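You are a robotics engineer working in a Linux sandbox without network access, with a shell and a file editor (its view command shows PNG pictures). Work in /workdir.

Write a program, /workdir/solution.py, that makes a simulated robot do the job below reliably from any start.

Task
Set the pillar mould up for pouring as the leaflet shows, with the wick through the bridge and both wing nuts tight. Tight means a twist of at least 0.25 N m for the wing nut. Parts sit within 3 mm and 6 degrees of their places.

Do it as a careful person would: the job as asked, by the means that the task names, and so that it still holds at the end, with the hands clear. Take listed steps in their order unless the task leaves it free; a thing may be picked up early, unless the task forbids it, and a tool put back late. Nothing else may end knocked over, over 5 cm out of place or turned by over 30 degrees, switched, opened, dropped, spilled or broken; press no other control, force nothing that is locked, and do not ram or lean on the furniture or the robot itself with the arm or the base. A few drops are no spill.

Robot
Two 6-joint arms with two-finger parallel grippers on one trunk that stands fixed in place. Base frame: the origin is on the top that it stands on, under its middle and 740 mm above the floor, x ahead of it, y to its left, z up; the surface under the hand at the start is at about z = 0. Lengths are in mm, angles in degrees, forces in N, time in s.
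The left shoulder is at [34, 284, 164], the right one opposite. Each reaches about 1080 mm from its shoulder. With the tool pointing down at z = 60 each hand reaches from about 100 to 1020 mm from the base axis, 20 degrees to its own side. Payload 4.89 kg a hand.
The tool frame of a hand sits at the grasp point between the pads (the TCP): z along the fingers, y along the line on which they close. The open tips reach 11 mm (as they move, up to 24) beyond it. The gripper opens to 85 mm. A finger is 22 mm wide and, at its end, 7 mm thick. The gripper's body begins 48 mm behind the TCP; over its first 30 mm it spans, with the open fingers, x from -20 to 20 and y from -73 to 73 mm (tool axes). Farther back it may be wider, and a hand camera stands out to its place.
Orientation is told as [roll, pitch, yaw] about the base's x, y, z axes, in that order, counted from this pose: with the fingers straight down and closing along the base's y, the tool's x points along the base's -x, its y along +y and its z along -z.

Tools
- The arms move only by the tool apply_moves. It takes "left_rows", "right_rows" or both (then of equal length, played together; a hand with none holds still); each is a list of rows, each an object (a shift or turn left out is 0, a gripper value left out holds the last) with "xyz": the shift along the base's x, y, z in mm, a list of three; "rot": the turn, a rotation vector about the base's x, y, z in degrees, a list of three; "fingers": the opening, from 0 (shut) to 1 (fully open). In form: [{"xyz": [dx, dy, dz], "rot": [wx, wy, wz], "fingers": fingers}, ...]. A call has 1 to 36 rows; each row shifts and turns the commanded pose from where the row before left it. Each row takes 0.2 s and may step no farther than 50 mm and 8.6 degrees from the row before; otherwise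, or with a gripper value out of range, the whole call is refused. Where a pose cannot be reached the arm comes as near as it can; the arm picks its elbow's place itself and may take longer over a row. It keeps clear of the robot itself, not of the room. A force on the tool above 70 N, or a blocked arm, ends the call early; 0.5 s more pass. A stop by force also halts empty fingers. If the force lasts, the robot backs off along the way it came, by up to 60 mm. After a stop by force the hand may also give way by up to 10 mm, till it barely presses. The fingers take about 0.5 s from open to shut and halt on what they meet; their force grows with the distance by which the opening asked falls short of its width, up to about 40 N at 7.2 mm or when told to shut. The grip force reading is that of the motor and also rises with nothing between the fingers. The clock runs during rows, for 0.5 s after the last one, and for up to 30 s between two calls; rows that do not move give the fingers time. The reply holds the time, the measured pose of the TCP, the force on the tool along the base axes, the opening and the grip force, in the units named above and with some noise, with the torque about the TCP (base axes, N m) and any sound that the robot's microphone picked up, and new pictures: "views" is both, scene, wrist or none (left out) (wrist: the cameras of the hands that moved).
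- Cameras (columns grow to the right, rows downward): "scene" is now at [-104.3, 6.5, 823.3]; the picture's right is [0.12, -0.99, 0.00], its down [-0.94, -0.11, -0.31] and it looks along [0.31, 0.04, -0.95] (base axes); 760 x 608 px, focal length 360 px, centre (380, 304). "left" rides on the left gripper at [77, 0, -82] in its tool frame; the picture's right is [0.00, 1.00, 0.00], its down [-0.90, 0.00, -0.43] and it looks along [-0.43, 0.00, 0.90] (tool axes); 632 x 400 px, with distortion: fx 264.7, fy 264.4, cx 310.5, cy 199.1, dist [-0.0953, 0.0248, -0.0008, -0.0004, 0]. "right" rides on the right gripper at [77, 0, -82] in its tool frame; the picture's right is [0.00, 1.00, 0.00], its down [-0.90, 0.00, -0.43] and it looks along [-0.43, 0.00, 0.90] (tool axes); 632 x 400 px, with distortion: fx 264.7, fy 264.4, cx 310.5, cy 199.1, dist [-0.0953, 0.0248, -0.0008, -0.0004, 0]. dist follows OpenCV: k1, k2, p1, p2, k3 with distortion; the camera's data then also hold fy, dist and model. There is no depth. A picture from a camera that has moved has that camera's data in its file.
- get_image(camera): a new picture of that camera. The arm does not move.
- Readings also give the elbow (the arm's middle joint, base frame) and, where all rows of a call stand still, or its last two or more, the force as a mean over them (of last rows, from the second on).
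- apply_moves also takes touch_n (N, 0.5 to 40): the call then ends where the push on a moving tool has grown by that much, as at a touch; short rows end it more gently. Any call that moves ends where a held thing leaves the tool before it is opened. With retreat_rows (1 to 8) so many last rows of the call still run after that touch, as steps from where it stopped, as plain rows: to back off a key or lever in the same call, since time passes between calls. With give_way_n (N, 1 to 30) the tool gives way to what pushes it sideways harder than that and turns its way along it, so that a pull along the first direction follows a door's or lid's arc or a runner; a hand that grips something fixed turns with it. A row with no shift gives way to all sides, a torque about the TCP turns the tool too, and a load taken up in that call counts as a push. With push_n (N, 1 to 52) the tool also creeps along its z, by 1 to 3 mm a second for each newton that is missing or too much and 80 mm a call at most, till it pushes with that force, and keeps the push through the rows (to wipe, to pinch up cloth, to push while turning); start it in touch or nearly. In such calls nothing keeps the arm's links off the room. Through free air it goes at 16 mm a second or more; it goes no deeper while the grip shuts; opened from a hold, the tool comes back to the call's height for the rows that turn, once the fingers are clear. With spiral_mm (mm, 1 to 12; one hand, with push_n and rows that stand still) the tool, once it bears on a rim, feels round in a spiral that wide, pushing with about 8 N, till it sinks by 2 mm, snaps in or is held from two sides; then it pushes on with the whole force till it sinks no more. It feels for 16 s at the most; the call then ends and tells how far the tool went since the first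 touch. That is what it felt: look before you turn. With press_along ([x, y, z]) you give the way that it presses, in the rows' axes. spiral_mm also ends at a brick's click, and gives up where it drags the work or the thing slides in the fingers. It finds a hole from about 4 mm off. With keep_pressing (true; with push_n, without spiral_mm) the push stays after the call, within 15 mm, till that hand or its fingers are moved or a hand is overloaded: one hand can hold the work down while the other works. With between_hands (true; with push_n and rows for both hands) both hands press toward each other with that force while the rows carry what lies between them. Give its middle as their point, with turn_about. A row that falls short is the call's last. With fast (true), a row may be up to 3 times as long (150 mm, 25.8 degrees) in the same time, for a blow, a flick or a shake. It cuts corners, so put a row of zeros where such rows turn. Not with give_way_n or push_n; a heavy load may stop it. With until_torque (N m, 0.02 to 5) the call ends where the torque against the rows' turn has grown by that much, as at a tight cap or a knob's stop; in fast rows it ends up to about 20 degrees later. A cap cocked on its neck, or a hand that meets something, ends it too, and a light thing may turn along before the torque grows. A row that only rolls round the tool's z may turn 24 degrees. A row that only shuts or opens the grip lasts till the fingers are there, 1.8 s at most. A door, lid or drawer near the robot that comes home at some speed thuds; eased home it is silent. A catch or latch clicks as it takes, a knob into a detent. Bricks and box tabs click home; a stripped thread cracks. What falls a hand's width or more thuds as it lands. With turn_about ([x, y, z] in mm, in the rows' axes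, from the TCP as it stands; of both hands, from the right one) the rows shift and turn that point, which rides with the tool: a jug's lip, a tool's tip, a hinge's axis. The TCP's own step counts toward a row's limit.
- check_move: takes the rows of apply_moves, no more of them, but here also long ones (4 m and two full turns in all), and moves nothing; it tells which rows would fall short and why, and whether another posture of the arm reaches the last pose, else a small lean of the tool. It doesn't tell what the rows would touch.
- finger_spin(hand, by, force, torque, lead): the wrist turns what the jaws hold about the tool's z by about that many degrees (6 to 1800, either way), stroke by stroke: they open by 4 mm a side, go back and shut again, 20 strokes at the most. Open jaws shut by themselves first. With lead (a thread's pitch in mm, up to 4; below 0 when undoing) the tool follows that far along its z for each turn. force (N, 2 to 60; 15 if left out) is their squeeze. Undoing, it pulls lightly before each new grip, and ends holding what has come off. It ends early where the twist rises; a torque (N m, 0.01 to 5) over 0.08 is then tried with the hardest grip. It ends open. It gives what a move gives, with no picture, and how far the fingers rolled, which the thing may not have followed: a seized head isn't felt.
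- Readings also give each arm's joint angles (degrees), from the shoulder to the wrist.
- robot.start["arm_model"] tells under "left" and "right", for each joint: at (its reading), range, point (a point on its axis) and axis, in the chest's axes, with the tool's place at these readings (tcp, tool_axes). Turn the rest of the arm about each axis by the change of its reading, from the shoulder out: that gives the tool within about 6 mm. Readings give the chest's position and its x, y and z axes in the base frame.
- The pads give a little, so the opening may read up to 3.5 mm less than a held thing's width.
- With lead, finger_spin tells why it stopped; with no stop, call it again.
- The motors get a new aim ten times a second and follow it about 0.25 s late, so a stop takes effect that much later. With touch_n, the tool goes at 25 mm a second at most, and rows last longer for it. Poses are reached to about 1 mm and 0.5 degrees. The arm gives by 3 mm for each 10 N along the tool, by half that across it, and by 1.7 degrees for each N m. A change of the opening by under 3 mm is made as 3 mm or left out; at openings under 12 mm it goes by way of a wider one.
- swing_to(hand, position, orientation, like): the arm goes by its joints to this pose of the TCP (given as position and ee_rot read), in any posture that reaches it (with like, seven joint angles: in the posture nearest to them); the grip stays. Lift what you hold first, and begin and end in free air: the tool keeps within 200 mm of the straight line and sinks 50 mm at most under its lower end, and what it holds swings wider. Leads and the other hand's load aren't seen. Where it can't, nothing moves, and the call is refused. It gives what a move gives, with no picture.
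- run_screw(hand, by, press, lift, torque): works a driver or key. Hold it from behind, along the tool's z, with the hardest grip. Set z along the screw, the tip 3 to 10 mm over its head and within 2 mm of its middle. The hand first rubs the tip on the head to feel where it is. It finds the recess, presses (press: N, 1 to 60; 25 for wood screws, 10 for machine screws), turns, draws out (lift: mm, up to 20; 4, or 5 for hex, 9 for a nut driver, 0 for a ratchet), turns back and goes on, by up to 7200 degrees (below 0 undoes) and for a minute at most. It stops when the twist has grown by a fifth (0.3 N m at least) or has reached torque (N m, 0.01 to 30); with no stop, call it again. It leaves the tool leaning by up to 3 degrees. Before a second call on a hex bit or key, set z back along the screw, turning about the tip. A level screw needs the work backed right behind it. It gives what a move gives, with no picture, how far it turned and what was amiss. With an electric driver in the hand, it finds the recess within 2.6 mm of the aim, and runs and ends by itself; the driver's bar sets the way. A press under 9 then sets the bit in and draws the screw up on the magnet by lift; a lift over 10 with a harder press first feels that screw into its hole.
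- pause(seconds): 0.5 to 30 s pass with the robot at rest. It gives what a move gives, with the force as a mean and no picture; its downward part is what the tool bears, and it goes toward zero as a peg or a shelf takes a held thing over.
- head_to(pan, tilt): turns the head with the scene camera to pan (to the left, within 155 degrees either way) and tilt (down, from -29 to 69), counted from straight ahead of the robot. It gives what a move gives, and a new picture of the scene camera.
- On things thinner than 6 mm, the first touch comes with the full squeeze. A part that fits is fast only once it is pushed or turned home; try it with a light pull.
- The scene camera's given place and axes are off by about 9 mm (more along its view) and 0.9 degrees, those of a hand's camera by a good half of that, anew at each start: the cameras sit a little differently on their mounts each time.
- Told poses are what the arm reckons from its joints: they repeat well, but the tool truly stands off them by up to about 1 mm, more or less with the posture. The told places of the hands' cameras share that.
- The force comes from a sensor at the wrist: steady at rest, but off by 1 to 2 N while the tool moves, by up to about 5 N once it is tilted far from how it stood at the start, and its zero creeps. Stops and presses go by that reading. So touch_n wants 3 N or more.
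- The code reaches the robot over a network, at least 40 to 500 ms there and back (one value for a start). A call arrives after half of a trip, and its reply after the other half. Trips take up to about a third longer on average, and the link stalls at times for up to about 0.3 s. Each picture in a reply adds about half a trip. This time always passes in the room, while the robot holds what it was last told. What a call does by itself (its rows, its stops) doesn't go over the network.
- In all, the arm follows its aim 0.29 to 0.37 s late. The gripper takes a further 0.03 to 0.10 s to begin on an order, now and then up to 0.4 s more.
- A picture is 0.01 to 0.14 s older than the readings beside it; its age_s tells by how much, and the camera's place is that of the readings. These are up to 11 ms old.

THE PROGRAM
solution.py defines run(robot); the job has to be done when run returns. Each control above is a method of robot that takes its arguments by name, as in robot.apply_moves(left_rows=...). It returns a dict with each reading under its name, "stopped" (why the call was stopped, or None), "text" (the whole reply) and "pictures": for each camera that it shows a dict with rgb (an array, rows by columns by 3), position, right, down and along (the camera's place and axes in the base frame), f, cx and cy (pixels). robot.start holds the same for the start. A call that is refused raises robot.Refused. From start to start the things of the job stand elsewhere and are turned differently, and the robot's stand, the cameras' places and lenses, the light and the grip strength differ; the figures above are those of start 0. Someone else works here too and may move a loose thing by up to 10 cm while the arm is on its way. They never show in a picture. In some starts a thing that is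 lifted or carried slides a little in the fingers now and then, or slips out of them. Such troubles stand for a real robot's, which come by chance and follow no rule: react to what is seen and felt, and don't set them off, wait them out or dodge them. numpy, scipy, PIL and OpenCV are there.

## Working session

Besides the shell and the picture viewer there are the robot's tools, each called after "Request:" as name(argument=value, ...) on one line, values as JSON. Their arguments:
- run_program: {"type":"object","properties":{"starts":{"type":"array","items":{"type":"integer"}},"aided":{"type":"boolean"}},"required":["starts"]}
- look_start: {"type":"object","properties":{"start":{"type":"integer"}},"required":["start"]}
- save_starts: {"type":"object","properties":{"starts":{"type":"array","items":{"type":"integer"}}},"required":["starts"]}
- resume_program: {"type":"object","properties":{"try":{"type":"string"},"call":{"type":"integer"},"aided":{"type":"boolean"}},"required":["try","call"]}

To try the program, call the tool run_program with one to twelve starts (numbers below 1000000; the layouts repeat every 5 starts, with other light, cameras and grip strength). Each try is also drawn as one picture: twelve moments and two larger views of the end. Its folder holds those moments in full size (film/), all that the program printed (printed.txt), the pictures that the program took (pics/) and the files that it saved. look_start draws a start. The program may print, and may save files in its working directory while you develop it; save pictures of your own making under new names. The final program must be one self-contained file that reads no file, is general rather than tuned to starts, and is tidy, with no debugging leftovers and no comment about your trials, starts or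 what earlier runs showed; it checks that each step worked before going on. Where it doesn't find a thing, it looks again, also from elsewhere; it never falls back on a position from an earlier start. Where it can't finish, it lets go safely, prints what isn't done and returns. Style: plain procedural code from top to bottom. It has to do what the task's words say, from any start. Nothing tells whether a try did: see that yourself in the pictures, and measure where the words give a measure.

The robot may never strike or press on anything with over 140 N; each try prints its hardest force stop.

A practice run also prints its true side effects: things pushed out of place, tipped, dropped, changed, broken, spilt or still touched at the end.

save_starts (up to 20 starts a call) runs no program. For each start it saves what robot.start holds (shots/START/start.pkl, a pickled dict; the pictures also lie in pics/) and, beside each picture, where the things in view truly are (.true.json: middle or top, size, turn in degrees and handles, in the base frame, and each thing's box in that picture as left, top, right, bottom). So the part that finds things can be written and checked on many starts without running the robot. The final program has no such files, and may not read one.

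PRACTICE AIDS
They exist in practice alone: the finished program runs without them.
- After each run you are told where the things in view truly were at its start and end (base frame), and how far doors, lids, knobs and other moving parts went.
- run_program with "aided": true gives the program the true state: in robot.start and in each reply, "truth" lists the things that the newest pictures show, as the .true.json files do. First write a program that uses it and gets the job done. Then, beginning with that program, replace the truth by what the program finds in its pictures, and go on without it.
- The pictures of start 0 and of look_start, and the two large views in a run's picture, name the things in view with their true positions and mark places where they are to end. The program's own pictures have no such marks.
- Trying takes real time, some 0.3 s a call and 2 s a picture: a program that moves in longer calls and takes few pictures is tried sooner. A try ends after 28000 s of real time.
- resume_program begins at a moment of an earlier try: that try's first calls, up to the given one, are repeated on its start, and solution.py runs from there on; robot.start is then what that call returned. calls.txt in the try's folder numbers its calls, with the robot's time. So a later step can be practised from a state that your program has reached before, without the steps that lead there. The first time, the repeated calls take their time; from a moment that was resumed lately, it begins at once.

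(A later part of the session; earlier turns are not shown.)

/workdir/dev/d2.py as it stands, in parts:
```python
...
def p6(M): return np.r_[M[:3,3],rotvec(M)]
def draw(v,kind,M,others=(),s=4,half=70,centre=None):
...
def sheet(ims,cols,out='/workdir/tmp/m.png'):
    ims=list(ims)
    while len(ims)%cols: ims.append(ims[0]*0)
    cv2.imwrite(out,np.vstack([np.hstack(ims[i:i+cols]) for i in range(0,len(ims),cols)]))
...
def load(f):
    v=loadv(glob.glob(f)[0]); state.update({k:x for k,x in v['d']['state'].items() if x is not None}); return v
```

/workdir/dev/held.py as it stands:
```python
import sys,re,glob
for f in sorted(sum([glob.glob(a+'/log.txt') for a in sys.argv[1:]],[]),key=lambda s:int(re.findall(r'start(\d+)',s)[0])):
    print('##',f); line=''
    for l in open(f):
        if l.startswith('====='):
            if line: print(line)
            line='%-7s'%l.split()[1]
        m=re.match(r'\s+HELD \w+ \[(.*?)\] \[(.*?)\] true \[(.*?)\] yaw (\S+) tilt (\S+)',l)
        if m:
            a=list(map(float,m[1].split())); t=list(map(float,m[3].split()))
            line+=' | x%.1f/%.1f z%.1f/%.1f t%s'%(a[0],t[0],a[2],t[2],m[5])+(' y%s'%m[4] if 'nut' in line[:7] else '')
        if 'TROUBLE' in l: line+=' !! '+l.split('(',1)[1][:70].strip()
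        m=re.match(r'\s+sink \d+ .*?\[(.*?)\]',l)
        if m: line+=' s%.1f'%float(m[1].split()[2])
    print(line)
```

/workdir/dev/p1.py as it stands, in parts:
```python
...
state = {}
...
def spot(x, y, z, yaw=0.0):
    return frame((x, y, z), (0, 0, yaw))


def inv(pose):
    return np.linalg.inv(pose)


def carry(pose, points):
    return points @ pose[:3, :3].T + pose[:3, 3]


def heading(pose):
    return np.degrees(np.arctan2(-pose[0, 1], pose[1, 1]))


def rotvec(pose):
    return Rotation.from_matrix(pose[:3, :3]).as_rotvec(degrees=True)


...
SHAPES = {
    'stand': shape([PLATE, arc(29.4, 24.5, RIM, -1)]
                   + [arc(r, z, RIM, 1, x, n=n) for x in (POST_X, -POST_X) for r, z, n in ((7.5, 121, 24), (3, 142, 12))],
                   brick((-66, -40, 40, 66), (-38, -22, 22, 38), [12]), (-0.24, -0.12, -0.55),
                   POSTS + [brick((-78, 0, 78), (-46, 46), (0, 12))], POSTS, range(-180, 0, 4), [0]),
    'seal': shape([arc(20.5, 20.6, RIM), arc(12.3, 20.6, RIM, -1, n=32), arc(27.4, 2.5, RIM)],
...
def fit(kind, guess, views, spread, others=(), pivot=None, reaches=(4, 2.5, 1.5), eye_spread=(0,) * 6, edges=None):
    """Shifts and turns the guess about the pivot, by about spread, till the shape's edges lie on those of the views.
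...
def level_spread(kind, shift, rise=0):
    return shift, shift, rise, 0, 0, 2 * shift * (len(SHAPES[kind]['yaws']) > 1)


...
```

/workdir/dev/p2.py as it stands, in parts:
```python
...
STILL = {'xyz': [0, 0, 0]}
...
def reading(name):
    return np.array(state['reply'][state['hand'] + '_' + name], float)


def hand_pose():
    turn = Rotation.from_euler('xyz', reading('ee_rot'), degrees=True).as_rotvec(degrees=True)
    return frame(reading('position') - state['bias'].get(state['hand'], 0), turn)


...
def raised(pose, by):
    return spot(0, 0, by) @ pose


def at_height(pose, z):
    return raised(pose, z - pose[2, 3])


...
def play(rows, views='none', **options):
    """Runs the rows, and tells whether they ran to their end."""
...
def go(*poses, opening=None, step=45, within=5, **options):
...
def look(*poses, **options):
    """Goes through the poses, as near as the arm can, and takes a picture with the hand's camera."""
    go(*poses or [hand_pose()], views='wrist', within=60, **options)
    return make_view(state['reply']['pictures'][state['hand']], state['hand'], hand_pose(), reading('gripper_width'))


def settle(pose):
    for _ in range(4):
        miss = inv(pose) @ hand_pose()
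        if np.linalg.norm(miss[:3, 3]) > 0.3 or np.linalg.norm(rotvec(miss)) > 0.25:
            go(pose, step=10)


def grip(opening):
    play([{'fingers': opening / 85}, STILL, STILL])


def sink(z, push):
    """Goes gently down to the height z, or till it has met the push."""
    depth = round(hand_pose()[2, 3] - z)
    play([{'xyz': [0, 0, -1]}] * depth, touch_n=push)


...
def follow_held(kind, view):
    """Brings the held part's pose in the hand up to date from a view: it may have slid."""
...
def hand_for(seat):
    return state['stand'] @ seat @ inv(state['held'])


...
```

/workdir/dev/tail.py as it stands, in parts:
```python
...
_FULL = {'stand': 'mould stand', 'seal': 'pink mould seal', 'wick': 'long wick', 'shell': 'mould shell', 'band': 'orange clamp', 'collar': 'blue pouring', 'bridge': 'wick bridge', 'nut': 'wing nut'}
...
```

Request:
run_program(starts=[9,10,7], aided=true)

```text
start 9: the program ran to its end; ended at 534 s after 214 calls; force stops 0; side effects: none; picture: runs/022_start9/film.png
truly, at the start (base frame, mm): mould stand middle [143.0, 19.0, 71.0], turned -90.0 degrees; pink mould seal middle [151.0, 292.0, 23.0], turned -103.0 degrees; long wick middle [132.0, 210.0, 66.0], turned -103.0 degrees; mould shell middle [246.0, 277.0, 57.0], turned -103.0 degrees; mould shell middle [226.0, 191.0, 57.0], turned -103.0 degrees; orange clamp band middle [91.0, -157.0, 20.0], turned -74.0 degrees; blue pouring collar middle [116.0, -246.0, 23.0], turned -74.0 degrees; wick bridge middle [186.0, -178.0, 24.0], turned -74.0 degrees; wing nut middle [23.0, -183.0, 22.0], turned -74.0 degrees; pillar mould leaflet middle [462.0, 125.0, 133.0], turned -81.0 degrees
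truly, at the end (base frame, mm): mould stand middle [143.0, 19.0, 71.0], turned -90.0 degrees; pink mould seal middle [143.0, 19.0, 25.0], turned -145.0 degrees; long wick middle [143.0, 19.0, 85.0], turned -145.0 degrees; mould shell middle [130.0, 19.0, 62.0], turned 89.0 degrees; mould shell middle [157.0, 19.0, 62.0], turned -90.0 degrees; orange clamp band middle [144.0, 19.0, 69.0], turned -74.0 degrees; blue pouring collar middle [116.0, -246.0, 23.0], turned -74.0 degrees; wick bridge middle [186.0, -178.0, 24.0], turned -74.0 degrees; wing nut middle [23.0, -183.0, 22.0], turned -74.0 degrees; wing nut middle [46.0, -260.0, 22.0], turned -74.0 degrees; collar board middle [111.0, -199.0, 11.0], turned -74.0 degrees
shell: the arm was stopped on its way: stopped in row 3 (right hand): the held thing left the tool; the commanded pose is now the measured one
collar: it is not where it was seen
collar: it is not where it was seen
collar: it is not where it was seen
collar: it is not where it was seen
Not done: collar, bridge, nut, nut

start 10: the program ran to its end; ended at 863 s after 398 calls; force stops 0; side effects: none; picture: runs/022_start10/film.png
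truly, at the start (base frame, mm): mould stand middle [188.0, 30.0, 71.0], turned -85.0 degrees; pink mould seal middle [113.0, 287.0, 23.0], turned -86.0 degrees; long wick middle [119.0, 203.0, 66.0], turned -86.0 degrees; mould shell middle [208.0, 300.0, 57.0], turned -86.0 degrees; mould shell middle [215.0, 212.0, 57.0], turned -86.0 degrees; orange clamp band middle [103.0, -167.0, 20.0], turned -83.0 degrees; blue pouring collar middle [113.0, -259.0, 23.0], turned -83.0 degrees; wick bridge middle [193.0, -203.0, 24.0], turned -83.0 degrees; wing nut middle [32.0, -182.0, 22.0], turned -83.0 degrees; wing nut middle [41.0, -261.0, 22.0], turned -83.0 degrees; pillar mould leaflet middle [441.0, 61.0, 133.0], turned -101.0 degrees
truly, at the end (base frame, mm): mould stand middle [187.0, 32.0, 71.0], turned -85.0 degrees; long wick middle [188.0, 31.0, 84.0], turned -121.0 degrees; mould shell middle [174.0, 30.0, 62.0], turned 94.0 degrees; mould shell middle [202.0, 33.0, 62.0], turned -85.0 degrees; orange clamp band middle [188.0, 31.0, 69.0], turned -50.0 degrees; blue pouring collar middle [188.0, 31.0, 110.0], turned -78.0 degrees; wick bridge middle [188.0, 31.0, 125.0], turned -85.0 degrees; wing nut middle [192.0, -24.0, 139.0], turned 11.0 degrees; wing nut middle [183.0, 87.0, 139.0], turned 13.0 degrees; pillar mould leaflet middle [441.0, 61.0, 133.0], turned -101.0 degrees; shell board middle [168.0, 253.0, 7.0], turned -86.0 degrees
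seal: it is not where it was seen
The mould is set up and both wing nuts are tight.

start 7: the program ran to its end; ended at 947 s after 400 calls; force stops 0; side effects: none; picture: runs/022_start7/film.png
truly, at the start (base frame, mm): mould stand middle [148.0, 25.0, 71.0], turned -90.0 degrees; pink mould seal middle [89.0, 267.0, 23.0], turned -81.0 degrees; long wick middle [102.0, 184.0, 66.0], turned -81.0 degrees; mould shell middle [183.0, 287.0, 57.0], turned -81.0 degrees; mould shell middle [196.0, 200.0, 57.0], turned -81.0 degrees; orange clamp band middle [99.0, -139.0, 20.0], turned -87.0 degrees; blue pouring collar middle [104.0, -231.0, 23.0], turned -87.0 degrees; wick bridge middle [188.0, -180.0, 24.0], turned -87.0 degrees; wing nut middle [28.0, -149.0, 22.0], turned -87.0 degrees; wing nut middle [32.0, -229.0, 22.0], turned -87.0 degrees; pillar mould leaflet middle [482.0, -74.0, 133.0], turned -82.0 degrees
truly, at the end (base frame, mm): mould stand middle [148.0, 26.0, 71.0], turned -89.0 degrees; pink mould seal middle [147.0, 27.0, 24.0], turned -91.0 degrees; long wick middle [147.0, 27.0, 84.0], turned -121.0 degrees; mould shell middle [134.0, 26.0, 62.0], turned 91.0 degrees; mould shell middle [162.0, 27.0, 62.0], turned -89.0 degrees; orange clamp band middle [148.0, 27.0, 69.0], turned -132.0 degrees; blue pouring collar middle [148.0, 26.0, 110.0], turned -131.0 degrees; wick bridge middle [147.0, 27.0, 125.0], turned -90.0 degrees; wing nut middle [148.0, -30.0, 139.0], turned 25.0 degrees; wing nut middle [147.0, 82.0, 139.0], turned 25.0 degrees; pillar mould leaflet middle [482.0, -74.0, 133.0], turned -82.0 degrees; shell board middle [146.0, 237.0, 7.0], turned -81.0 degrees
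The mould is set up and both wing nuts are tight.
```

```bash
cd /workdir; python dev/held.py runs/022_start* | cut -c1-230; echo; grep -v "fit find\|fit follow_held" runs/022_start9/log.txt | grep -B7 -A3 TROUBLE | cut -c1-190 | head -60; echo '### 10'; grep -v "fit find\|fit follow_held" runs/022_start10/log.txt | grep -B9 -A1 TROUBLE | cut -c1-190
```

```text
## runs/022_start7/log.txt
seal    | x-1.0/-0.4 z-32.9/-33.6 t0 | x-1.0/-0.9 z-33.1/-34.6 t1 s55.7 s52.2 | x2.2/-0.4 z-33.8/-39.4 t9 | x1.4/1.9 z-33.3/-34.2 t1 s47.5
wick    | x-0.7/-1.4 z-106.1/-107.1 t0 | x-1.0/-1.2 z-103.6/-106.5 t1 s137.5 | x-0.8/-1.4 z-104.4/-106.6 t0
shell   | x0.5/-0.1 z-104.5/-104.4 t0 | x0.2/-0.1 z-104.9/-104.2 t0 s135.1 s121.7
shell   | x-0.1/-0.2 z-104.6/-104.2 t0 | x-0.3/-0.4 z-104.2/-104.4 t0 s135.0 s122.2
band    | x0.7/0.7 z-25.7/-25.9 t0 | x0.9/0.1 z-25.8/-25.9 t0 s92.4
collar  | x0.0/0.8 z-23.4/-22.9 t0 | x0.1/0.6 z-23.1/-24.1 t1 s122.3
bridge  | x0.6/0.1 z-25.8/-26.2 t0 | x0.3/0.3 z-26.0/-25.7 t0 s167.9 s168.0 s167.6 | x0.4/0.2 z-26.0/-26.3 t0 | x0.6/0.1 z-25.9/-25.8 t0 s167.9 s167.9 s167.9 | x0.5/0.0 z-25.9/-25.9 t0 | x0.4/-0.1 z-26.3/-25.9 t0 s168.1 s168.1 s16
nut     | x1.8/4.1 z-24.8/-25.8 t0 y0 | x1.7/3.9 z-24.2/-25.7 t1 y-0 s165.2 s162.2
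nut     | x-0.1/0.6 z-26.3/-25.7 t0 y-1 | x-0.0/1.1 z-25.8/-25.7 t0 y-1 s162.5
## runs/022_start9/log.txt
seal    | x0.2/0.4 z-32.6/-33.1 t0 | x0.1/0.6 z-32.3/-32.9 t1 s51.4 s51.4 | x1.9/1.2 z-32.0/-38.5 t10 | x2.3/2.4 z-32.2/-33.8 t1 s46.5
wick    | x0.0/-0.5 z-106.9/-106.7 t0 | x-0.1/0.2 z-105.4/-106.9 t0 s137.3
shell   !! 'the arm was stopped on its way: stopped in row 3 (right hand): the he
shell   | x-0.0/0.5 z-103.6/-103.9 t0 | x-0.2/0.1 z-104.1/-104.2 t0 s133.8 s121.1
shell   | x0.1/-0.9 z-104.0/-103.8 t0 | x-0.1/-0.8 z-103.9/-104.4 t0 s133.3 s121.5
band    | x0.1/1.6 z-25.1/-24.8 t0 | x0.5/1.9 z-24.9/-25.7 t1 s91.8
collar  !! 'it is not where it was seen')
collar  !! 'it is not where it was seen')
collar  !! 'it is not where it was seen')
collar  !! 'it is not where it was seen')
## runs/022_start10/log.txt
seal    !! 'it is not where it was seen')
seal    | x-0.8/-0.1 z-33.2/-32.9 t0 | x-0.3/-0.0 z-33.3/-33.9 t1 s54.4 s52.1 | x2.5/0.3 z-33.5/-38.2 t10 | x1.8/2.3 z-32.8/-33.7 t0 s46.7
wick    | x-0.6/-1.1 z-107.9/-106.1 t0 | x-1.1/-0.4 z-106.2/-106.9 t1 s137.2
shell   | x-0.3/0.1 z-103.4/-103.4 t0 | x-0.3/0.7 z-102.7/-102.9 t0 s133.0 s121.4
shell   | x-0.4/-0.4 z-103.4/-104.2 t0 | x-0.2/-0.9 z-103.4/-103.6 t0 s133.3 s121.8
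band    | x-0.2/0.5 z-25.8/-25.3 t0 | x0.1/0.7 z-25.1/-25.7 t0 s93.4
collar  | x0.0/1.2 z-24.0/-24.2 t0 | x0.1/0.8 z-23.7/-24.7 t1 s123.0
bridge  | x0.7/0.5 z-25.6/-26.0 t0 | x0.4/1.0 z-26.0/-25.6 t0 s146.8
nut     | x-0.5/-0.4 z-27.0/-25.8 t1 y-0 | x-0.8/-0.2 z-27.1/-26.5 t2 y-1 s164.9
nut     | x0.4/-0.2 z-26.4/-25.7 t0 y-2 | x-0.7/0.1 z-26.0/-25.3 t2 y-2 s164.2

   fit refit shell q 0.98 [212.7 193.8  12. ] moved [ 0.1 -0.1  0. ] [ 0.   0.  -0.1] err [ 0.  -0.3  0. ] yaw 0 tilt 0
LOOK 033_shell_pick t 224.8 [234.5 188.7 116. ] yaw 77 w 24.0
   fit refit shell q 0.91 [212.6 194.1  12. ] moved [-0.2  0.3  0. ] [ 0.  0. -0.] err [-0.1  0.   0. ] yaw 0 tilt 0
   grip 3 ok [233.8 189.6 117. ] yaw 77 F [ 0.5 -1.3  0. ] Tz 0.00 w 6.0 
LOOK 034_shell_pick t 233.6 [233.8 189.6 117. ] yaw 77 w 6.0
   fit pick shell q 0.80 [212.8 194.3  12. ] moved [-0.3  0.2 -0. ] [ 0.  -0.  -1.9] err [0. 0. 0.] yaw -0 tilt 0
   go 3 stopped in row 3 (right hand): the held thing left the tool; the comma [234.  189.5 146.7] yaw 77 F [ 0.5 -0.7 -0.7] Tz 0.00 w 0.0 
TROUBLE shell RuntimeError('the arm was stopped on its way: stopped in row 3 (right hand): the held thing left the tool; the commanded pose is now the measured one')
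===== shell
LOOK 035_shell_survey t 240.9 [150.2 229.8 290.1] yaw 90 w 84.8
   PLAN shell yaw 78 lean [0. 0. 0.] gap 41
--
   fit refit collar q 0.42 [ 120.5 -243.2   12. ] moved [0.6 1.  0. ] [0. 0. 0.] err [4.5 2.8 0. ] yaw 74 tilt 0
   fit pick collar q 0.39 [ 120.4 -243.5   12. ] moved [3.5 1.  0. ] [0. 0. 0.] err [4.4 2.5 0. ] yaw 74 tilt 0
   fit pick collar q 0.49 [ 115.2 -246.8    0. ] moved [-1.7 -2.3  0. ] [0. 0. 0.] err [ -0.8  -0.8 -12. ] yaw 74 tilt 0
LOOK 063_collar_pick t 477.8 [ 120.6 -244.4   70. ] yaw -120 w 74.5
   fit <genexpr> collar q 0.34 [ 120.4 -243.2   12. ] moved [0.  0.3 0. ] [0. 0. 0.] err [4.4 2.8 0. ] yaw 74 tilt 0
   fit <genexpr> collar q 0.38 [ 115.  -247.1    0. ] moved [-0.2 -0.3  0. ] [0. 0. 0.] err [ -1.   -1.1 -12. ] yaw 74 tilt 0
   fit refit collar q 0.17 [ 114.7 -247.5    0. ] moved [-0.3 -0.4  0. ] [0. 0. 0.] err [ -1.3  -1.5 -12. ] yaw 74 tilt 0
TROUBLE collar RuntimeError('it is not where it was seen')
===== collar
LOOK 064_collar_survey t 484.3 [ 150.5 -230.4  289.9] yaw -90 w 85.2
   PLAN collar yaw -120 lean [ 0.  0. -0.] gap 18
--
   fit refit collar q 0.91 [ 117.2 -244.5   12. ] moved [-0.5 -0.   0. ] [0. 0. 0.] err [1.2 1.5 0. ] yaw 74 tilt 0
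   fit pick collar q 0.37 [ 120.3 -243.6   12. ] moved [3.5 1.  0. ] [0. 0. 0.] err [4.3 2.4 0. ] yaw 74 tilt 0
   fit pick collar q 0.50 [ 115.1 -247.     0. ] moved [-1.8 -2.3  0. ] [0. 0. 0.] err [ -0.9  -1.  -12. ] yaw 74 tilt 0
LOOK 066_collar_pick t 494.9 [ 120.5 -243.6   69.8] yaw -120 w 74.5
   fit <genexpr> collar q 0.33 [ 120.3 -243.3   12. ] moved [-0.   0.3  0. ] [0. 0. 0.] err [4.3 2.7 0. ] yaw 74 tilt 0
   fit <genexpr> collar q 0.39 [ 114.8 -247.3    0. ] moved [-0.3 -0.3  0. ] [0. 0. 0.] err [ -1.2  -1.3 -12. ] yaw 74 tilt 0
   fit refit collar q 0.18 [ 115.5 -247.8    0. ] moved [ 0.8 -0.5  0. ] [0. 0. 0.] err [ -0.5  -1.8 -12. ] yaw 74 tilt 0
TROUBLE collar RuntimeError('it is not where it was seen')
===== collar
LOOK 067_collar_survey t 501.4 [ 149.  -230.4  289.7] yaw -90 w 85.2
   PLAN collar yaw -120 lean [ 0.  0. -0.] gap 18
--
   fit refit collar q 0.40 [ 120.5 -243.9   12. ] moved [0.8 0.7 0. ] [0. 0. 0.] err [4.5 2.1 0. ] yaw 74 tilt 0
   fit pick collar q 0.38 [ 120.3 -243.8   12. ] moved [3.3 1.  0. ] [0. 0. 0.] err [4.3 2.2 0. ] yaw 74 tilt 0
   fit pick collar q 0.50 [ 115.1 -246.7    0. ] moved [-2.  -1.9  0. ] [0. 0. 0.] err [ -0.9  -0.7 -12. ] yaw 74 tilt 0
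LOOK 069_collar_pick t 513.0 [ 120.4 -243.2   69.8] yaw -120 w 74.5
   fit <genexpr> collar q 0.32 [ 120.2 -243.4   12. ] moved [-0.1  0.4  0. ] [0. 0. 0.] err [4.2 2.6 0. ] yaw 74 tilt 0
   fit <genexpr> collar q 0.39 [ 114.8 -247.     0. ] moved [-0.3 -0.4  0. ] [0. 0. 0.] err [ -1.2  -1.  -12. ] yaw 74 tilt 0
   fit refit collar q 0.17 [ 114.  -246.9    0. ] moved [-0.8  0.1  0. ] [0. 0. 0.] err [ -2.   -0.9 -12. ] yaw 74 tilt 0
TROUBLE collar RuntimeError('it is not where it was seen')
===== collar
LOOK 070_collar_survey t 519.5 [ 149.7 -231.2  289.6] yaw -90 w 85.2
   PLAN collar yaw -120 lean [ 0.  0. -0.] gap 18
--
   fit refit collar q 0.39 [ 120.1 -243.5   12. ] moved [0.5 0.6 0. ] [0. 0. 0.] err [4.1 2.5 0. ] yaw 74 tilt 0
   fit pick collar q 0.37 [ 120.2 -243.7   12. ] moved [3.3 1.1 0. ] [0. 0. 0.] err [4.2 2.3 0. ] yaw 74 tilt 0
   fit pick collar q 0.49 [ 114.9 -246.7    0. ] moved [-2. -2.  0.] [0. 0. 0.] err [ -1.1  -0.7 -12. ] yaw 74 tilt 0
LOOK 072_collar_pick t 530.3 [ 120.3 -243.7   69.9] yaw -120 w 74.5
   fit <genexpr> collar q 0.36 [ 120.2 -243.3   12. ] moved [-0.   0.3  0. ] [0. 0. 0.] err [4.2 2.7 0. ] yaw 74 tilt 0
   fit <genexpr> collar q 0.40 [ 114.4 -247.2    0. ] moved [-0.5 -0.5  0. ] [0. 0. 0.] err [ -1.6  -1.2 -12. ] yaw 74 tilt 0
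   fit refit collar q 0.22 [ 112.8 -247.4    0. ] moved [-1.6 -0.1  0. ] [0. 0. 0.] err [ -3.2  -1.4 -12. ] yaw 74 tilt 0
TROUBLE collar RuntimeError('it is not where it was seen')
### 10
LOOK 013_seal_pick t 74.6 [ 68.5 300.3 175.7] yaw 105 w 58.0
   fit pick seal q 0.82 [112.9 286.1  12. ] moved [0.  0.2 0. ] [0. 0. 0.] err [-0.1 -0.9  0. ] yaw 86 tilt 0
   fit refit seal q 0.83 [113.1 286.3  12. ] moved [0.1 0.2 0. ] [0. 0. 0.] err [ 0.1 -0.7  0. ] yaw 86 tilt 0
   fit pick seal q 0.86 [113.  286.2  12. ] moved [0.1 0.2 0. ] [0. 0. 0.] err [-0.  -0.8  0. ] yaw 86 tilt 0
   fit pick seal q 0.53 [112.3 289.6   0. ] moved [-0.7  3.7  0. ] [0. 0. 0.] err [ -0.7   2.6 -12. ] yaw 86 tilt 0
LOOK 014_seal_pick t 77.2 [113.1 286.1  79. ] yaw 105 w 58.0
   fit <genexpr> seal q 0.48 [113.  286.2  12. ] moved [0. 0. 0.] [0. 0. 0.] err [-48.   63.2   0. ] yaw 86 tilt 0
   fit <genexpr> seal q 0.30 [112.2 289.7   0. ] moved [-0.1  0.1  0. ] [0. 0. 0.] err [-48.8  66.7 -12. ] yaw 86 tilt 0
   fit refit seal q 0.00 [114.  285.6  12. ] moved [ 1.  -0.6  0. ] [0. 0. 0.] err [-47.   62.6   0. ] yaw 86 tilt 0
TROUBLE seal RuntimeError('it is not where it was seen')
===== seal
```

```bash
cd /workdir; grep -v "fit find\|fit follow_held" runs/022_start9/log.txt | sed -n '/016_seal_p/,/===== wick/p' | cut -c1-190 | head -30; echo '### 7'; grep -v "fit find\|fit follow_held" runs/022_start7/log.txt | sed -n '/bridge_put/,/===== nut/p' | cut -c1-190 | head -48; grep -n "row" runs/022_start9/calls.txt | head -3; sed -n 30,50p runs/022_start9/calls.txt | cut -c1-200
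```

```text
LOOK 016_seal_pick t 98.8 [150.2 291.8  45.1] yaw 90 w 40.8
LOOK 017_seal_put t 105.4 [143.5  18.8 188.1] yaw 48 w 40.8
   HELD seal [  0.2  -0.1 -32.6] [-0.1  0.4  0. ] true [  0.4  -0.2 -33.1] yaw 168 tilt 0
   fit follow_stand stand q 0.87 [143.2  18.7   0. ] moved [0.2 0.  0. ] [ 0.  0. -0.] err [ 0.2 -0.3  0. ] yaw -0 tilt 0
LOOK 018_seal_put t 113.5 [142.6  18.2  62.9] yaw 48 w 40.8
   HELD seal [  0.1   0.1 -32.3] [-0.1  0.3  0. ] true [  0.6   0.2 -32.9] yaw 168 tilt 1
   fit follow_stand stand q 0.68 [142.9  19.1   0. ] moved [-0.4 -0.3  0. ] [ 0.   0.  -0.1] err [-0.1  0.1  0. ] yaw -0 tilt 0
   sink 21 stopped in row 15 (right hand): the force on the tool changed by as mu [142.5  18.   51.4] yaw 48 F [-0.7 -1.  -0.4] Tz 0.02 w 40.8 
   sink 9 stopped in row 3 (right hand): the force on the tool changed by as muc [142.5  18.1  51.4] yaw 48 F [-0.9 -0.7 -0.1] Tz 0.02 w 40.8 
LOOK 019_seal_lower_onto t 126.0 [142.6  18.3  51.5] yaw 48 w 40.8
   HELD seal [  1.9   0.1 -32. ] [-0.1 -9.  -0. ] true [  1.2  -0.6 -38.5] yaw 168 tilt 10
LOOK 020_seal_put t 131.4 [145.   21.1  62.8] yaw 47 w 40.8
   HELD seal [  2.3  -0.2 -32.2] [-0.1 -9.9 -0. ] true [  2.4  -0.  -33.8] yaw 168 tilt 1
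   fit follow_stand stand q 0.72 [143.1  18.8   0. ] moved [0.3 0.2 0. ] [0.  0.  0.1] err [ 0.1 -0.2  0. ] yaw -0 tilt 0
   sink 21 stopped in row 20 (right hand): the force on the tool changed by as mu [144.8  21.4  46.5] yaw 47 F [-0.5 -0.4 -0.1] Tz -0.01 w 40.8 
   grip 3 ok [144.8  21.4  46.4] yaw 47 F [-0.8 -0.1 -0.6] Tz 0.01 w 54.5 
LOOK 021_seal_seated t 148.1 [145.   21.1 199.5] yaw 47 w 54.5
   fit follow_stand stand q 0.87 [143.2  18.9   0. ] moved [-0.1  0.   0. ] [0. 0. 0.] err [ 0.2 -0.1  0. ] yaw -0 tilt 0
   fit seated seal q 0.84 [143.3  19.1  14.2] moved [0.  0.3 0.2] [ 0.  0. -0.] err [0.3 0.1 0.2] yaw -77 tilt 0
===== wick
### 7
LOOK 070_bridge_put t 500.8 [147.4  25.  181.2] yaw -89 w 18.0
   HELD bridge [  0.6  -0.2 -25.8] [-0.1 -0.1  0. ] true [  0.1   0.7 -26.2] yaw 0 tilt 0
   fit follow_stand stand q 0.71 [147.2  25.7   0. ] moved [-0.6 -0.2  0. ] [ 0.  0. -0.] err [-0.8  0.7  0. ] yaw 1 tilt 0
LOOK 071_bridge_put t 504.5 [147.6  26.3 174.7] yaw -90 w 18.0
   HELD bridge [  0.3  -0.4 -26. ] [-0.1 -0.3  0. ] true [  0.3   0.3 -25.7] yaw -0 tilt 0
   fit follow_stand stand q 0.60 [147.2  28.4   0. ] moved [-2.7  0.1  0. ] [ 0.   0.  -0.2] err [-0.8  3.4  0. ] yaw 0 tilt 0
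   sink 32 stopped in row 10 (left hand): the force on the tool changed by as muc [147.5  28.1 167.9] yaw -90 F [-0.6 -1.7  0.2] Tz 0.02 w 18.0 
   sink 25 stopped in row 5 (left hand): the force on the tool changed by as much [147.6  28.6 168. ] yaw -90 F [-0.7  0.   0.7] Tz 0.01 w 18.0 
   sink 25 stopped in row 7 (left hand): the force on the tool changed by as much [147.5  28.1 167.6] yaw -90 F [-0.8 -1.5  0. ] Tz 0.04 w 18.0 
LOOK 072_bridge_lower_onto t 518.4 [147.7  29.  168.3] yaw -90 w 18.0
   HELD bridge [  0.4  -0.2 -26. ] [-0.1 -0.2  0. ] true [  0.2   0.1 -26.3] yaw -0 tilt 0
LOOK 073_bridge_put t 523.4 [147.5  28.1 174.8] yaw -90 w 18.0
   HELD bridge [  0.6  -0.2 -25.9] [-0.1 -0.1  0. ] true [  0.1   0.6 -25.8] yaw -0 tilt 0
   fit follow_stand stand q 0.83 [147.3  28.9   0. ] moved [-0.5  0.1  0. ] [0.  0.  0.4] err [-0.7  3.9  0. ] yaw 1 tilt 0
   sink 32 stopped in row 11 (left hand): the force on the tool changed by as muc [147.5  29.1 167.9] yaw -90 F [0.  0.3 0.2] Tz 0.01 w 18.0 
   sink 25 stopped in row 5 (left hand): the force on the tool changed by as much [147.5  29.  167.9] yaw -90 F [-0.2  0.2  0.7] Tz 0.02 w 18.0 
   sink 25 stopped in row 6 (left hand): the force on the tool changed by as much [147.5  29.  167.9] yaw -90 F [-0.3 -0.1  0.4] Tz 0.01 w 18.0 
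LOOK 074_bridge_lower_onto t 537.4 [147.5  29.  167.9] yaw -90 w 18.0
   HELD bridge [  0.5  -0.1 -25.9] [-0.1 -0.1  0. ] true [  0.    0.4 -25.9] yaw -0 tilt 0
LOOK 075_bridge_put t 542.4 [147.6  29.9 174.9] yaw -89 w 18.0
   HELD bridge [  0.4  -0.1 -26.3] [-0.1 -0.1  0. ] true [ -0.1   0.3 -25.9] yaw 0 tilt 0
   fit follow_stand stand q 0.82 [147.3  28.9   0. ] moved [0. 0. 0.] [ 0.   0.  -0.3] err [-0.7  3.9  0. ] yaw 0 tilt 0
   sink 32 stopped in row 11 (left hand): the force on the tool changed by as muc [147.4  29.2 168.1] yaw -90 F [-0.6  0.6  0.8] Tz 0.02 w 18.0 
   sink 25 stopped in row 5 (left hand): the force on the tool changed by as much [147.5  29.2 168.1] yaw -90 F [-0.2  0.3  0.7] Tz 0.02 w 18.0 
   sink 25 stopped in row 6 (left hand): the force on the tool changed by as much [147.6  29.1 168. ] yaw -90 F [-0.3  0.3  0.7] Tz 0.03 w 18.0 
LOOK 076_bridge_lower_onto t 556.4 [147.6  29.1 168.1] yaw -90 w 18.0
   HELD bridge [  0.6  -0.3 -26.4] [-0.1 -0.1  0. ] true [  0.1   0.4 -26.1] yaw -0 tilt 0
LOOK 077_bridge_put t 561.5 [147.5  29.3 175.2] yaw -90 w 18.0
   HELD bridge [  0.4  -0.2 -25.9] [-0.1 -0.   0. ] true [  0.2   0.5 -26.2] yaw -0 tilt 0
   fit follow_stand stand q 0.86 [147.3  27.6   0. ] moved [ 1.3 -0.   0. ] [ 0.  0. -0.] err [-0.7  2.6  0. ] yaw 0 tilt 0
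   sink 33 stopped in row 12 (left hand): the force on the tool changed by as muc [147.8  26.9 166.6] yaw -90 F [ 0.1 -0.3  0.3] Tz 0.04 w 18.0 
   sink 24 stopped in row 7 (left hand): the force on the tool changed by as much [147.6  26.5 165.8] yaw -90 F [-0.5 -2.9  0.8] Tz 0.08 w 18.0 
   sink 23 ok [147.6  25.9 146.6] yaw -90 F [-2.  -4.7  9.8] Tz 0.12 w 18.0 
   grip 3 ok [147.6  25.9 146.6] yaw -90 F [-0.1  0.5  0. ] Tz 0.03 w 40.0 
LOOK 078_bridge_seated t 584.0 [147.5  28.1 199.9] yaw -90 w 40.0
   fit follow_stand stand q 0.62 [147.6  28.    0. ] moved [-0.4  0.3  0. ] [0.  0.  0.1] err [-0.4  3.   0. ] yaw 0 tilt 0
   fit seated bridge q 0.61 [147.5  25.3 120.4] moved [ 2.7 -0.1 -0.6] [0.  0.  0.1] err [-0.5 -0.7 -0.6] yaw 1 tilt 0
===== nut
30 68.1 s apply_moves
31 72.2 s apply_moves
32 78.8 s check_move
33 79.1 s check_move
34 82.4 s apply_moves
35 85.3 s apply_moves
36 87.0 s apply_moves
37 89.9 s apply_moves
38 91.5 s apply_moves
39 92.8 s apply_moves
40 94.2 s apply_moves
41 95.5 s apply_moves
42 97.2 s apply_moves
43 98.8 s apply_moves
44 100.7 s apply_moves
45 105.4 s apply_moves
46 107.2 s apply_moves
47 113.5 s apply_moves
48 115.3 s apply_moves
49 116.6 s apply_moves
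50 118.0 s apply_moves
```

```bash
cd /workdir; cat > dev/miss.py <<'E'
import sys,re,glob,numpy as np
np.set_printoptions(precision=1,suppress=True)
kind=sys.argv[1]
for f in sorted(sum([glob.glob(a+'/log.txt') for a in sys.argv[2:]],[])):
    k=None; fresh=False
    for l in open(f):
        if l.startswith('====='): k=l.split()[1]
        if k!=kind: continue
        V=[np.array(list(map(float,x.split()))) for x in re.findall(r'\[([-\d\. ]*?)\]',l)]
        if l.startswith('LOOK'): lk=V[0]
        if 'HELD' in l: held=V[0]; th=V[2] if len(V)>2 else held*0
        if 'follow_stand stand' in l: st=V[0]; e=V[3] if len(V)>3 else st*0; fresh=True
        if l.strip().startswith('sink') and fresh:
            fresh=False; a=np.radians(float(re.search(r'yaw (\S+)',l)[1])); R=np.array([[np.cos(a),-np.sin(a)],[np.sin(a),np.cos(a)]])
            print(f[5:-8],'z',V[0][2],'est miss',R.T@(V[0][:2]-st[:2])+held[:2],'true miss',R.T@(V[0][:2]-st[:2]+e[:2])+th[:2],'moved since look',R.T@(V[0]-lk)[:2])
E
python dev/miss.py seal runs/021_start* runs/022_start*; cd dev; cat > t14.py <<'E'
from d2 import *
ims=[]
for n in (70,71,73):
    v=load('/workdir/runs/022_start7/%03d_*.pkl'%n); st=load('/workdir/runs/022_start7/070_*.pkl')['d']['state']['stand']
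    L=[l for k,s in state['mounted'] for l in [carry(st@s,b) for b in SHAPES[k]['bulk']]]+[carry(v['pose']@state['held'],b) for b in SHAPES['bridge']['bulk']]
    for sp,re in ((0.7,(2,1.5)),(2,(4,2.5,1.5))):
        M,q=fit('stand',st,[v],level_spread('stand',sp),L,reaches=re); print(n,sp,'%.2f'%q,p6(M))
    ims.append(draw(v,'stand',st,L,s=2,half=120))
sheet(ims,3)
E
python t14.py
```

```text
021_start10 z 57.1 est miss [-2.5 -0.7] true miss [-1.1 -1.1] moved since look [-1.1 -0.8]
021_start10 z 56.1 est miss [3.8 0.3] true miss [ 5.  -0.1] moved since look [0.1 0.8]
021_start10 z 62.0 est miss [10.3 -0.3] true miss [10.9 -1.2] moved since look [0.8 0.5]
021_start10 z 54.1 est miss [265.   -1.8] true miss [264.6  -1.4] moved since look [258.1   4.1]
021_start10 z 53.4 est miss [ 1.5 -0.2] true miss [ 2.2 -1. ] moved since look [-0.8 -0.5]
021_start10 z 48.2 est miss [ 5.8 -0.8] true miss [ 5.8 -1. ] moved since look [ 0.5 -1.1]
021_start11 z 59.7 est miss [-1.5 -0.2] true miss [ 0.6 -0.5] moved since look [ 0.9 -0.4]
021_start11 z 50.7 est miss [ 3.3 -0.5] true miss [4.6 0.3] moved since look [-0.4  0.2]
021_start12 z 50.5 est miss [0.7 0.3] true miss [1.1 0.5] moved since look [0.3 0.1]
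021_start13 z 50.3 est miss [-0.1  0.2] true miss [0.5 0.5] moved since look [0.5 0.3]
021_start6 z 49.3 est miss [0.2 0.8] true miss [0.3 0.5] moved since look [-0.6  0.4]
021_start7 z 51.2 est miss [0.  0.4] true miss [0.8 1.3] moved since look [0.2 0.6]
021_start8 z 56.0 est miss [-2.1  0.1] true miss [-0.5  0.3] moved since look [-0.4  0.3]
021_start8 z 49.6 est miss [ 3.4 -0.3] true miss [ 4.9 -0.4] moved since look [-0.2 -0.3]
021_start9 z 50.3 est miss [-0.  -0.2] true miss [-0.  -0.1] moved since look [-0.1  0. ]
022_start10 z 54.4 est miss [0.3 0.3] true miss [0.3 0.1] moved since look [0.5 0. ]
022_start10 z 46.7 est miss [5.4 0.1] true miss [5.6 0.3] moved since look [ 0.2 -0.5]
022_start7 z 55.7 est miss [0.1 0.1] true miss [1.  1.2] moved since look [0.9 0.5]
022_start7 z 47.5 est miss [ 5.3 -0.3] true miss [6.5 0.4] moved since look [ 0.4 -0. ]
022_start9 z 51.4 est miss [-1.  -0.3] true miss [-0.5 -0.1] moved since look [-0.2 -0.1]
022_start9 z 46.5 est miss [5.4 0.3] true miss [5.4 0.3] moved since look [0.1 0.4]
70 0.7 0.72 [147.18  25.74   0.     0.     0.   -89.5 ]
70 2 0.71 [147.19  25.74   0.     0.     0.   -89.49]
71 0.7 0.86 [147.19  25.3    0.     0.     0.   -89.65]
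71 2 0.84 [147.2   25.66   0.     0.     0.   -89.63]
73 0.7 0.86 [147.33  25.59   0.     0.     0.   -89.39]
73 2 0.86 [147.31  25.51   0.     0.     0.   -89.41]
```

View /workdir/tmp/m.png

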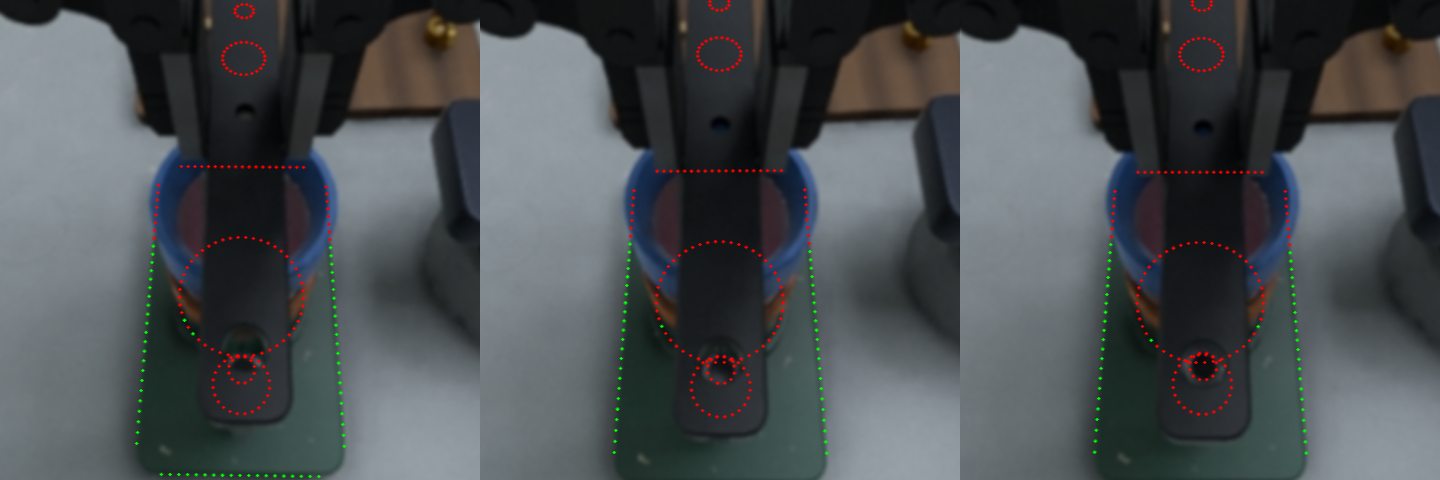

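```bash
cd /workdir/dev; cat > res.py <<'E'


def restore(robot, f):
    import glob
    d = _pk.load(open(glob.glob(f)[0], 'rb'))
    state.update(d['state']); state.update(robot=robot, reply=robot.start, hand=d['h'], taken=None)
    return d
def tr(kind):
    return [(t['centre'], t['tilt'], t['yaw']) for t in state['reply'].get('truth') or [] if _FULL[kind] in t['name']]
E
cat > x1.py <<'E'
def run(robot):
    restore(robot, '/workdir/runs/022_start9/018_*.pkl'); kind = 'seal'
    seat = spot(0, 0, 14); seat = seat @ spot(0, 0, 0, heading(hand_pose() @ state['held']) - heading(state['stand']))
    entry = at_height(seat, 29)
    settle(hand_for(entry))
    for i in range(14):
        play([{'xyz': [0, 0, -1]}, STILL, STILL, STILL])
        if i % 2:
            v = look(); follow_held(kind, v)
        H = hand_pose(); X = state['held']
        print('%.1f' % (H @ X)[2, 3], (inv(hand_for(seat)) @ H)[:2, 3], 'F', H[:3, :3].T @ reading('wrist_force'), 'T', 100 * H[:3, :3].T @ reading('torque'), 'rot', rotvec(X @ spot(0, 0, 0, -heading(X))), tr(kind))
    grip(54); look(); print(tr(kind))
E
cat p1.py p2.py tail.py res.py x1.py > ../solution.py
```

```text
(no output)
```

Request:
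resume_program(try="022_start9", call=47, aided=true)

```text
start 9: the program ran to its end; ended at 161 s after 27 calls; force stops 0; side effects: none; picture: runs/023_start9/film.png
truly, at the start (base frame, mm): mould stand middle [143.0, 19.0, 71.0], turned -90.0 degrees; pink mould seal middle [151.0, 292.0, 23.0], turned -103.0 degrees; long wick middle [132.0, 210.0, 66.0], turned -103.0 degrees; mould shell middle [246.0, 277.0, 57.0], turned -103.0 degrees; mould shell middle [226.0, 191.0, 57.0], turned -103.0 degrees; orange clamp band middle [91.0, -157.0, 20.0], turned -74.0 degrees; blue pouring collar middle [116.0, -246.0, 23.0], turned -74.0 degrees; wick bridge middle [186.0, -178.0, 24.0], turned -74.0 degrees; wing nut middle [23.0, -183.0, 22.0], turned -74.0 degrees; pillar mould leaflet middle [462.0, 125.0, 133.0], turned -81.0 degrees
truly, at the end (base frame, mm): mould stand middle [143.0, 19.0, 71.0], turned -90.0 degrees; pink mould seal middle [143.0, 19.0, 25.0], turned -145.0 degrees; long wick middle [132.0, 210.0, 66.0], turned -103.0 degrees; mould shell middle [246.0, 277.0, 57.0], turned -103.0 degrees; mould shell middle [226.0, 191.0, 57.0], turned -103.0 degrees; orange clamp band middle [91.0, -157.0, 20.0], turned -74.0 degrees; blue pouring collar middle [116.0, -246.0, 23.0], turned -74.0 degrees; wick bridge middle [186.0, -178.0, 24.0], turned -74.0 degrees; wing nut middle [23.0, -183.0, 22.0], turned -74.0 degrees; wing nut middle [46.0, -260.0, 22.0], turned -74.0 degrees; collar board middle [111.0, -199.0, 11.0], turned -74.0 degrees; shell board middle [193.0, 244.0, 7.0], turned -103.0 degrees; pillar mould leaflet middle [462.0, 125.0, 133.0], turned -81.0 degrees
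28.1 [-0.2  0.1] F [-0.7  0.7 -0.3] T [-8.2 -8.8  1.1] rot [-0.1  0.4  0. ] [([143.0, 19.0, 38.0], 1, -145.0)]
27.1 [-0.5  0. ] F [-0.5  0.5 -0.1] T [-5.3 -7.6  2. ] rot [-0.1  0.3  0. ] [([143.0, 19.0, 37.0], 1, -145.0)]
25.9 [-0.4 -0. ] F [-0.5  0.6 -0.4] T [-7.4 -6.8  1.1] rot [-0.1  0.3  0. ] [([143.0, 19.0, 36.0], 1, -145.0)]
26.1 [-0.5  0.1] F [-0.5  0.9 -0.3] T [-9.5 -7.4  2.1] rot [-0.1  0.2  0. ] [([143.0, 19.0, 36.0], 1, -145.0)]
24.9 [-0.5  0.2] F [-0.3  0.6 -0.1] T [-6.5 -1.8  0.1] rot [-0.1  0.2  0. ] [([143.0, 19.0, 35.0], 1, -145.0)]
23.6 [-0.2  0.1] F [-0.4  0.4 -0.2] T [-5.1 -4.7  2. ] rot [-0.1  0.3  0. ] [([143.0, 19.0, 34.0], 1, -145.0)]
22.4 [-0.3 -0. ] F [-0.6  0.2  0.1] T [-3.9 -9.   2. ] rot [-0.1  0.3  0. ] [([143.0, 19.0, 32.0], 1, -145.0)]
21.1 [-0.1  0.1] F [-0.8  0.3  0. ] T [-4.7 -9.7  1. ] rot [-0.1  0.   0. ] [([143.0, 19.0, 31.0], 1, -145.0)]
19.9 [-0.1  0.2] F [-0.7  0.6 -0.3] T [-8.9 -8.1 -0.9] rot [-0.1  0.   0. ] [([143.0, 19.0, 30.0], 1, -145.0)]
18.4 [-0.1 -0.1] F [-0.5  0.4 -0.2] T [-6.7 -7.5  1.1] rot [-0.1 -0.2 -0. ] [([143.0, 19.0, 29.0], 1, -145.0)]
17.3 [-0.1 -0.2] F [-0.5 -0.  -0.3] T [ 0.4 -6.4  1. ] rot [-0.1 -0.2 -0. ] [([143.0, 19.0, 28.0], 1, -145.0)]
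16.0 [0.2 0.2] F [-0.6 -0.  -0.6] T [-0.3 -7.1  1. ] rot [-0.1 -0.2 -0. ] [([143.0, 19.0, 27.0], 1, -145.0)]
16.0 [0.2 0.2] F [-0.5 -0.3 -0.7] T [ 4.  -5.8 -0. ] rot [-0.1 -0.2 -0. ] [([143.0, 19.0, 27.0], 1, -145.0)]
14.9 [0.1 0. ] F [-0.8 -0.  -0.8] T [  1.7 -10.7   2. ] rot [-0.1 -0.3 -0. ] [([143.0, 19.0, 26.0], 1, -145.0)]
[([143.0, 19.0, 25.0], 0, -145.0)]
```

```bash
cd /workdir; for s in 9 10 7; do t=$(grep "seal_lower_onto" runs/022_start$s/log.txt | head -1 | awk '{print $4}'); echo $s $t $(grep " $t s" runs/022_start$s/calls.txt); done; cd dev; cat > x1.py <<'E'
def run(robot):
    state.update(robot=robot, reply=robot.start, hand='right', bias={})
    print(tr('seal'))
    for w in (43, 47, 54):
        state['reply'] = robot.apply_moves(right_rows=[{'fingers': w / 85}, STILL, STILL], views='wrist'); print(w, tr('seal'))
E
cat p1.py p2.py tail.py res.py x1.py > ../solution.py
```

```text
9 126.0 54 126.0 s apply_moves
10 131.5 61 131.5 s apply_moves
7 119.1 51 119.1 s apply_moves
```

Request:
resume_program(try="022_start9", call=54, aided=true)

```text
start 9: the program ran to its end; ended at 132 s after 3 calls; force stops 0; side effects: none; picture: runs/024_start9/film.png
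truly, at the start (base frame, mm): mould stand middle [143.0, 19.0, 71.0], turned -90.0 degrees; pink mould seal middle [151.0, 292.0, 23.0], turned -103.0 degrees; long wick middle [132.0, 210.0, 66.0], turned -103.0 degrees; mould shell middle [246.0, 277.0, 57.0], turned -103.0 degrees; mould shell middle [226.0, 191.0, 57.0], turned -103.0 degrees; orange clamp band middle [91.0, -157.0, 20.0], turned -74.0 degrees; blue pouring collar middle [116.0, -246.0, 23.0], turned -74.0 degrees; wick bridge middle [186.0, -178.0, 24.0], turned -74.0 degrees; wing nut middle [23.0, -183.0, 22.0], turned -74.0 degrees; pillar mould leaflet middle [462.0, 125.0, 133.0], turned -81.0 degrees
truly, at the end (base frame, mm): mould stand middle [143.0, 19.0, 71.0], turned -90.0 degrees; pink mould seal middle [143.0, 19.0, 29.0], turned -145.0 degrees; long wick middle [132.0, 210.0, 66.0], turned -103.0 degrees; mould shell middle [246.0, 277.0, 57.0], turned -103.0 degrees; mould shell middle [226.0, 191.0, 57.0], turned -103.0 degrees; orange clamp band middle [91.0, -157.0, 20.0], turned -74.0 degrees; blue pouring collar middle [116.0, -246.0, 23.0], turned -74.0 degrees; wick bridge middle [186.0, -178.0, 24.0], turned -74.0 degrees; wing nut middle [23.0, -183.0, 22.0], turned -74.0 degrees; wing nut middle [46.0, -260.0, 22.0], turned -74.0 degrees; collar board middle [111.0, -199.0, 11.0], turned -74.0 degrees; shell board middle [193.0, 244.0, 7.0], turned -103.0 degrees; pillar mould leaflet middle [462.0, 125.0, 133.0], turned -81.0 degrees
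[([144.0, 19.0, 29.0], 10, -145.0)]
43 [([143.0, 19.0, 29.0], 10, -145.0)]
47 [([143.0, 19.0, 29.0], 10, -145.0)]
54 [([143.0, 19.0, 29.0], 10, -145.0)]
```

Request:
resume_program(try="022_start7", call=51, aided=true)

```text
start 7: the program ran to its end; ended at 125 s after 3 calls; force stops 0; side effects: none; picture: runs/025_start7/film.png
truly, at the start (base frame, mm): mould stand middle [148.0, 25.0, 71.0], turned -90.0 degrees; pink mould seal middle [89.0, 267.0, 23.0], turned -81.0 degrees; long wick middle [102.0, 184.0, 66.0], turned -81.0 degrees; mould shell middle [183.0, 287.0, 57.0], turned -81.0 degrees; mould shell middle [196.0, 200.0, 57.0], turned -81.0 degrees; orange clamp band middle [99.0, -139.0, 20.0], turned -87.0 degrees; blue pouring collar middle [104.0, -231.0, 23.0], turned -87.0 degrees; wick bridge middle [188.0, -180.0, 24.0], turned -87.0 degrees; wing nut middle [28.0, -149.0, 22.0], turned -87.0 degrees; wing nut middle [32.0, -229.0, 22.0], turned -87.0 degrees; pillar mould leaflet middle [482.0, -74.0, 133.0], turned -82.0 degrees
truly, at the end (base frame, mm): mould stand middle [148.0, 25.0, 71.0], turned -90.0 degrees; pink mould seal middle [148.0, 26.0, 30.0], turned -91.0 degrees; long wick middle [102.0, 184.0, 66.0], turned -81.0 degrees; mould shell middle [183.0, 287.0, 57.0], turned -81.0 degrees; mould shell middle [196.0, 200.0, 57.0], turned -81.0 degrees; orange clamp band middle [99.0, -139.0, 20.0], turned -87.0 degrees; blue pouring collar middle [104.0, -231.0, 23.0], turned -87.0 degrees; wick bridge middle [188.0, -180.0, 24.0], turned -87.0 degrees; wing nut middle [28.0, -149.0, 22.0], turned -87.0 degrees; wing nut middle [32.0, -229.0, 22.0], turned -87.0 degrees; shell board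 middle [146.0, 237.0, 7.0], turned -81.0 degrees; collar board middle [110.0, -184.0, 11.0], turned -87.0 degrees; pillar mould leaflet middle [482.0, -74.0, 133.0], turned -82.0 degrees
[([148.0, 27.0, 30.0], 9, -92.0)]
43 [([148.0, 26.0, 30.0], 12, -91.0)]
47 [([148.0, 26.0, 30.0], 12, -91.0)]
54 [([148.0, 26.0, 30.0], 12, -91.0)]
```

```bash
cd /workdir/dev; cat > x1.py <<'E'
def run(robot):
    restore(robot, '/workdir/runs/022_start9/018_*.pkl'); kind = 'seal'
    seat = spot(0, 0, 14); seat = seat @ spot(0, 0, 0, heading(hand_pose() @ state['held']) - heading(state['stand']))
    entry = at_height(seat, 29)
    for dx, dy in ((-0.5, 0), (-1, 0), (-0.5, 1), (-0.5, -1), (-1.5, 0), (0, 0), (-2, 0), (0.5, 0), (1, 0), (1.5, 0)):
        goal = hand_for(entry) @ spot(dx, dy, 0)
        go(goal); a = (inv(goal) @ hand_pose())[:3, 3]; settle(goal); b = (inv(goal) @ hand_pose())[:3, 3]
        sink(hand_for(seat)[2, 3] + 2, 3); H = hand_pose(); F = H[:3, :3].T @ reading('wrist_force'); stop = bool(state['reply']['stopped'])
        follow_held(kind, look()); X = state['held']
        print((dx, dy), 'arrive', a, 'settled', b, 'end', (inv(hand_for(seat)) @ H)[:3, 3], stop, 'F', F, 'rot', rotvec(X @ spot(0, 0, 0, -heading(X)))[1].round(1), tr(kind)[0][1])
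        go(raised(hand_pose(), 13), step=4)
E
cat p1.py p2.py tail.py res.py x1.py > ../solution.py
```

```text
(no output)
```

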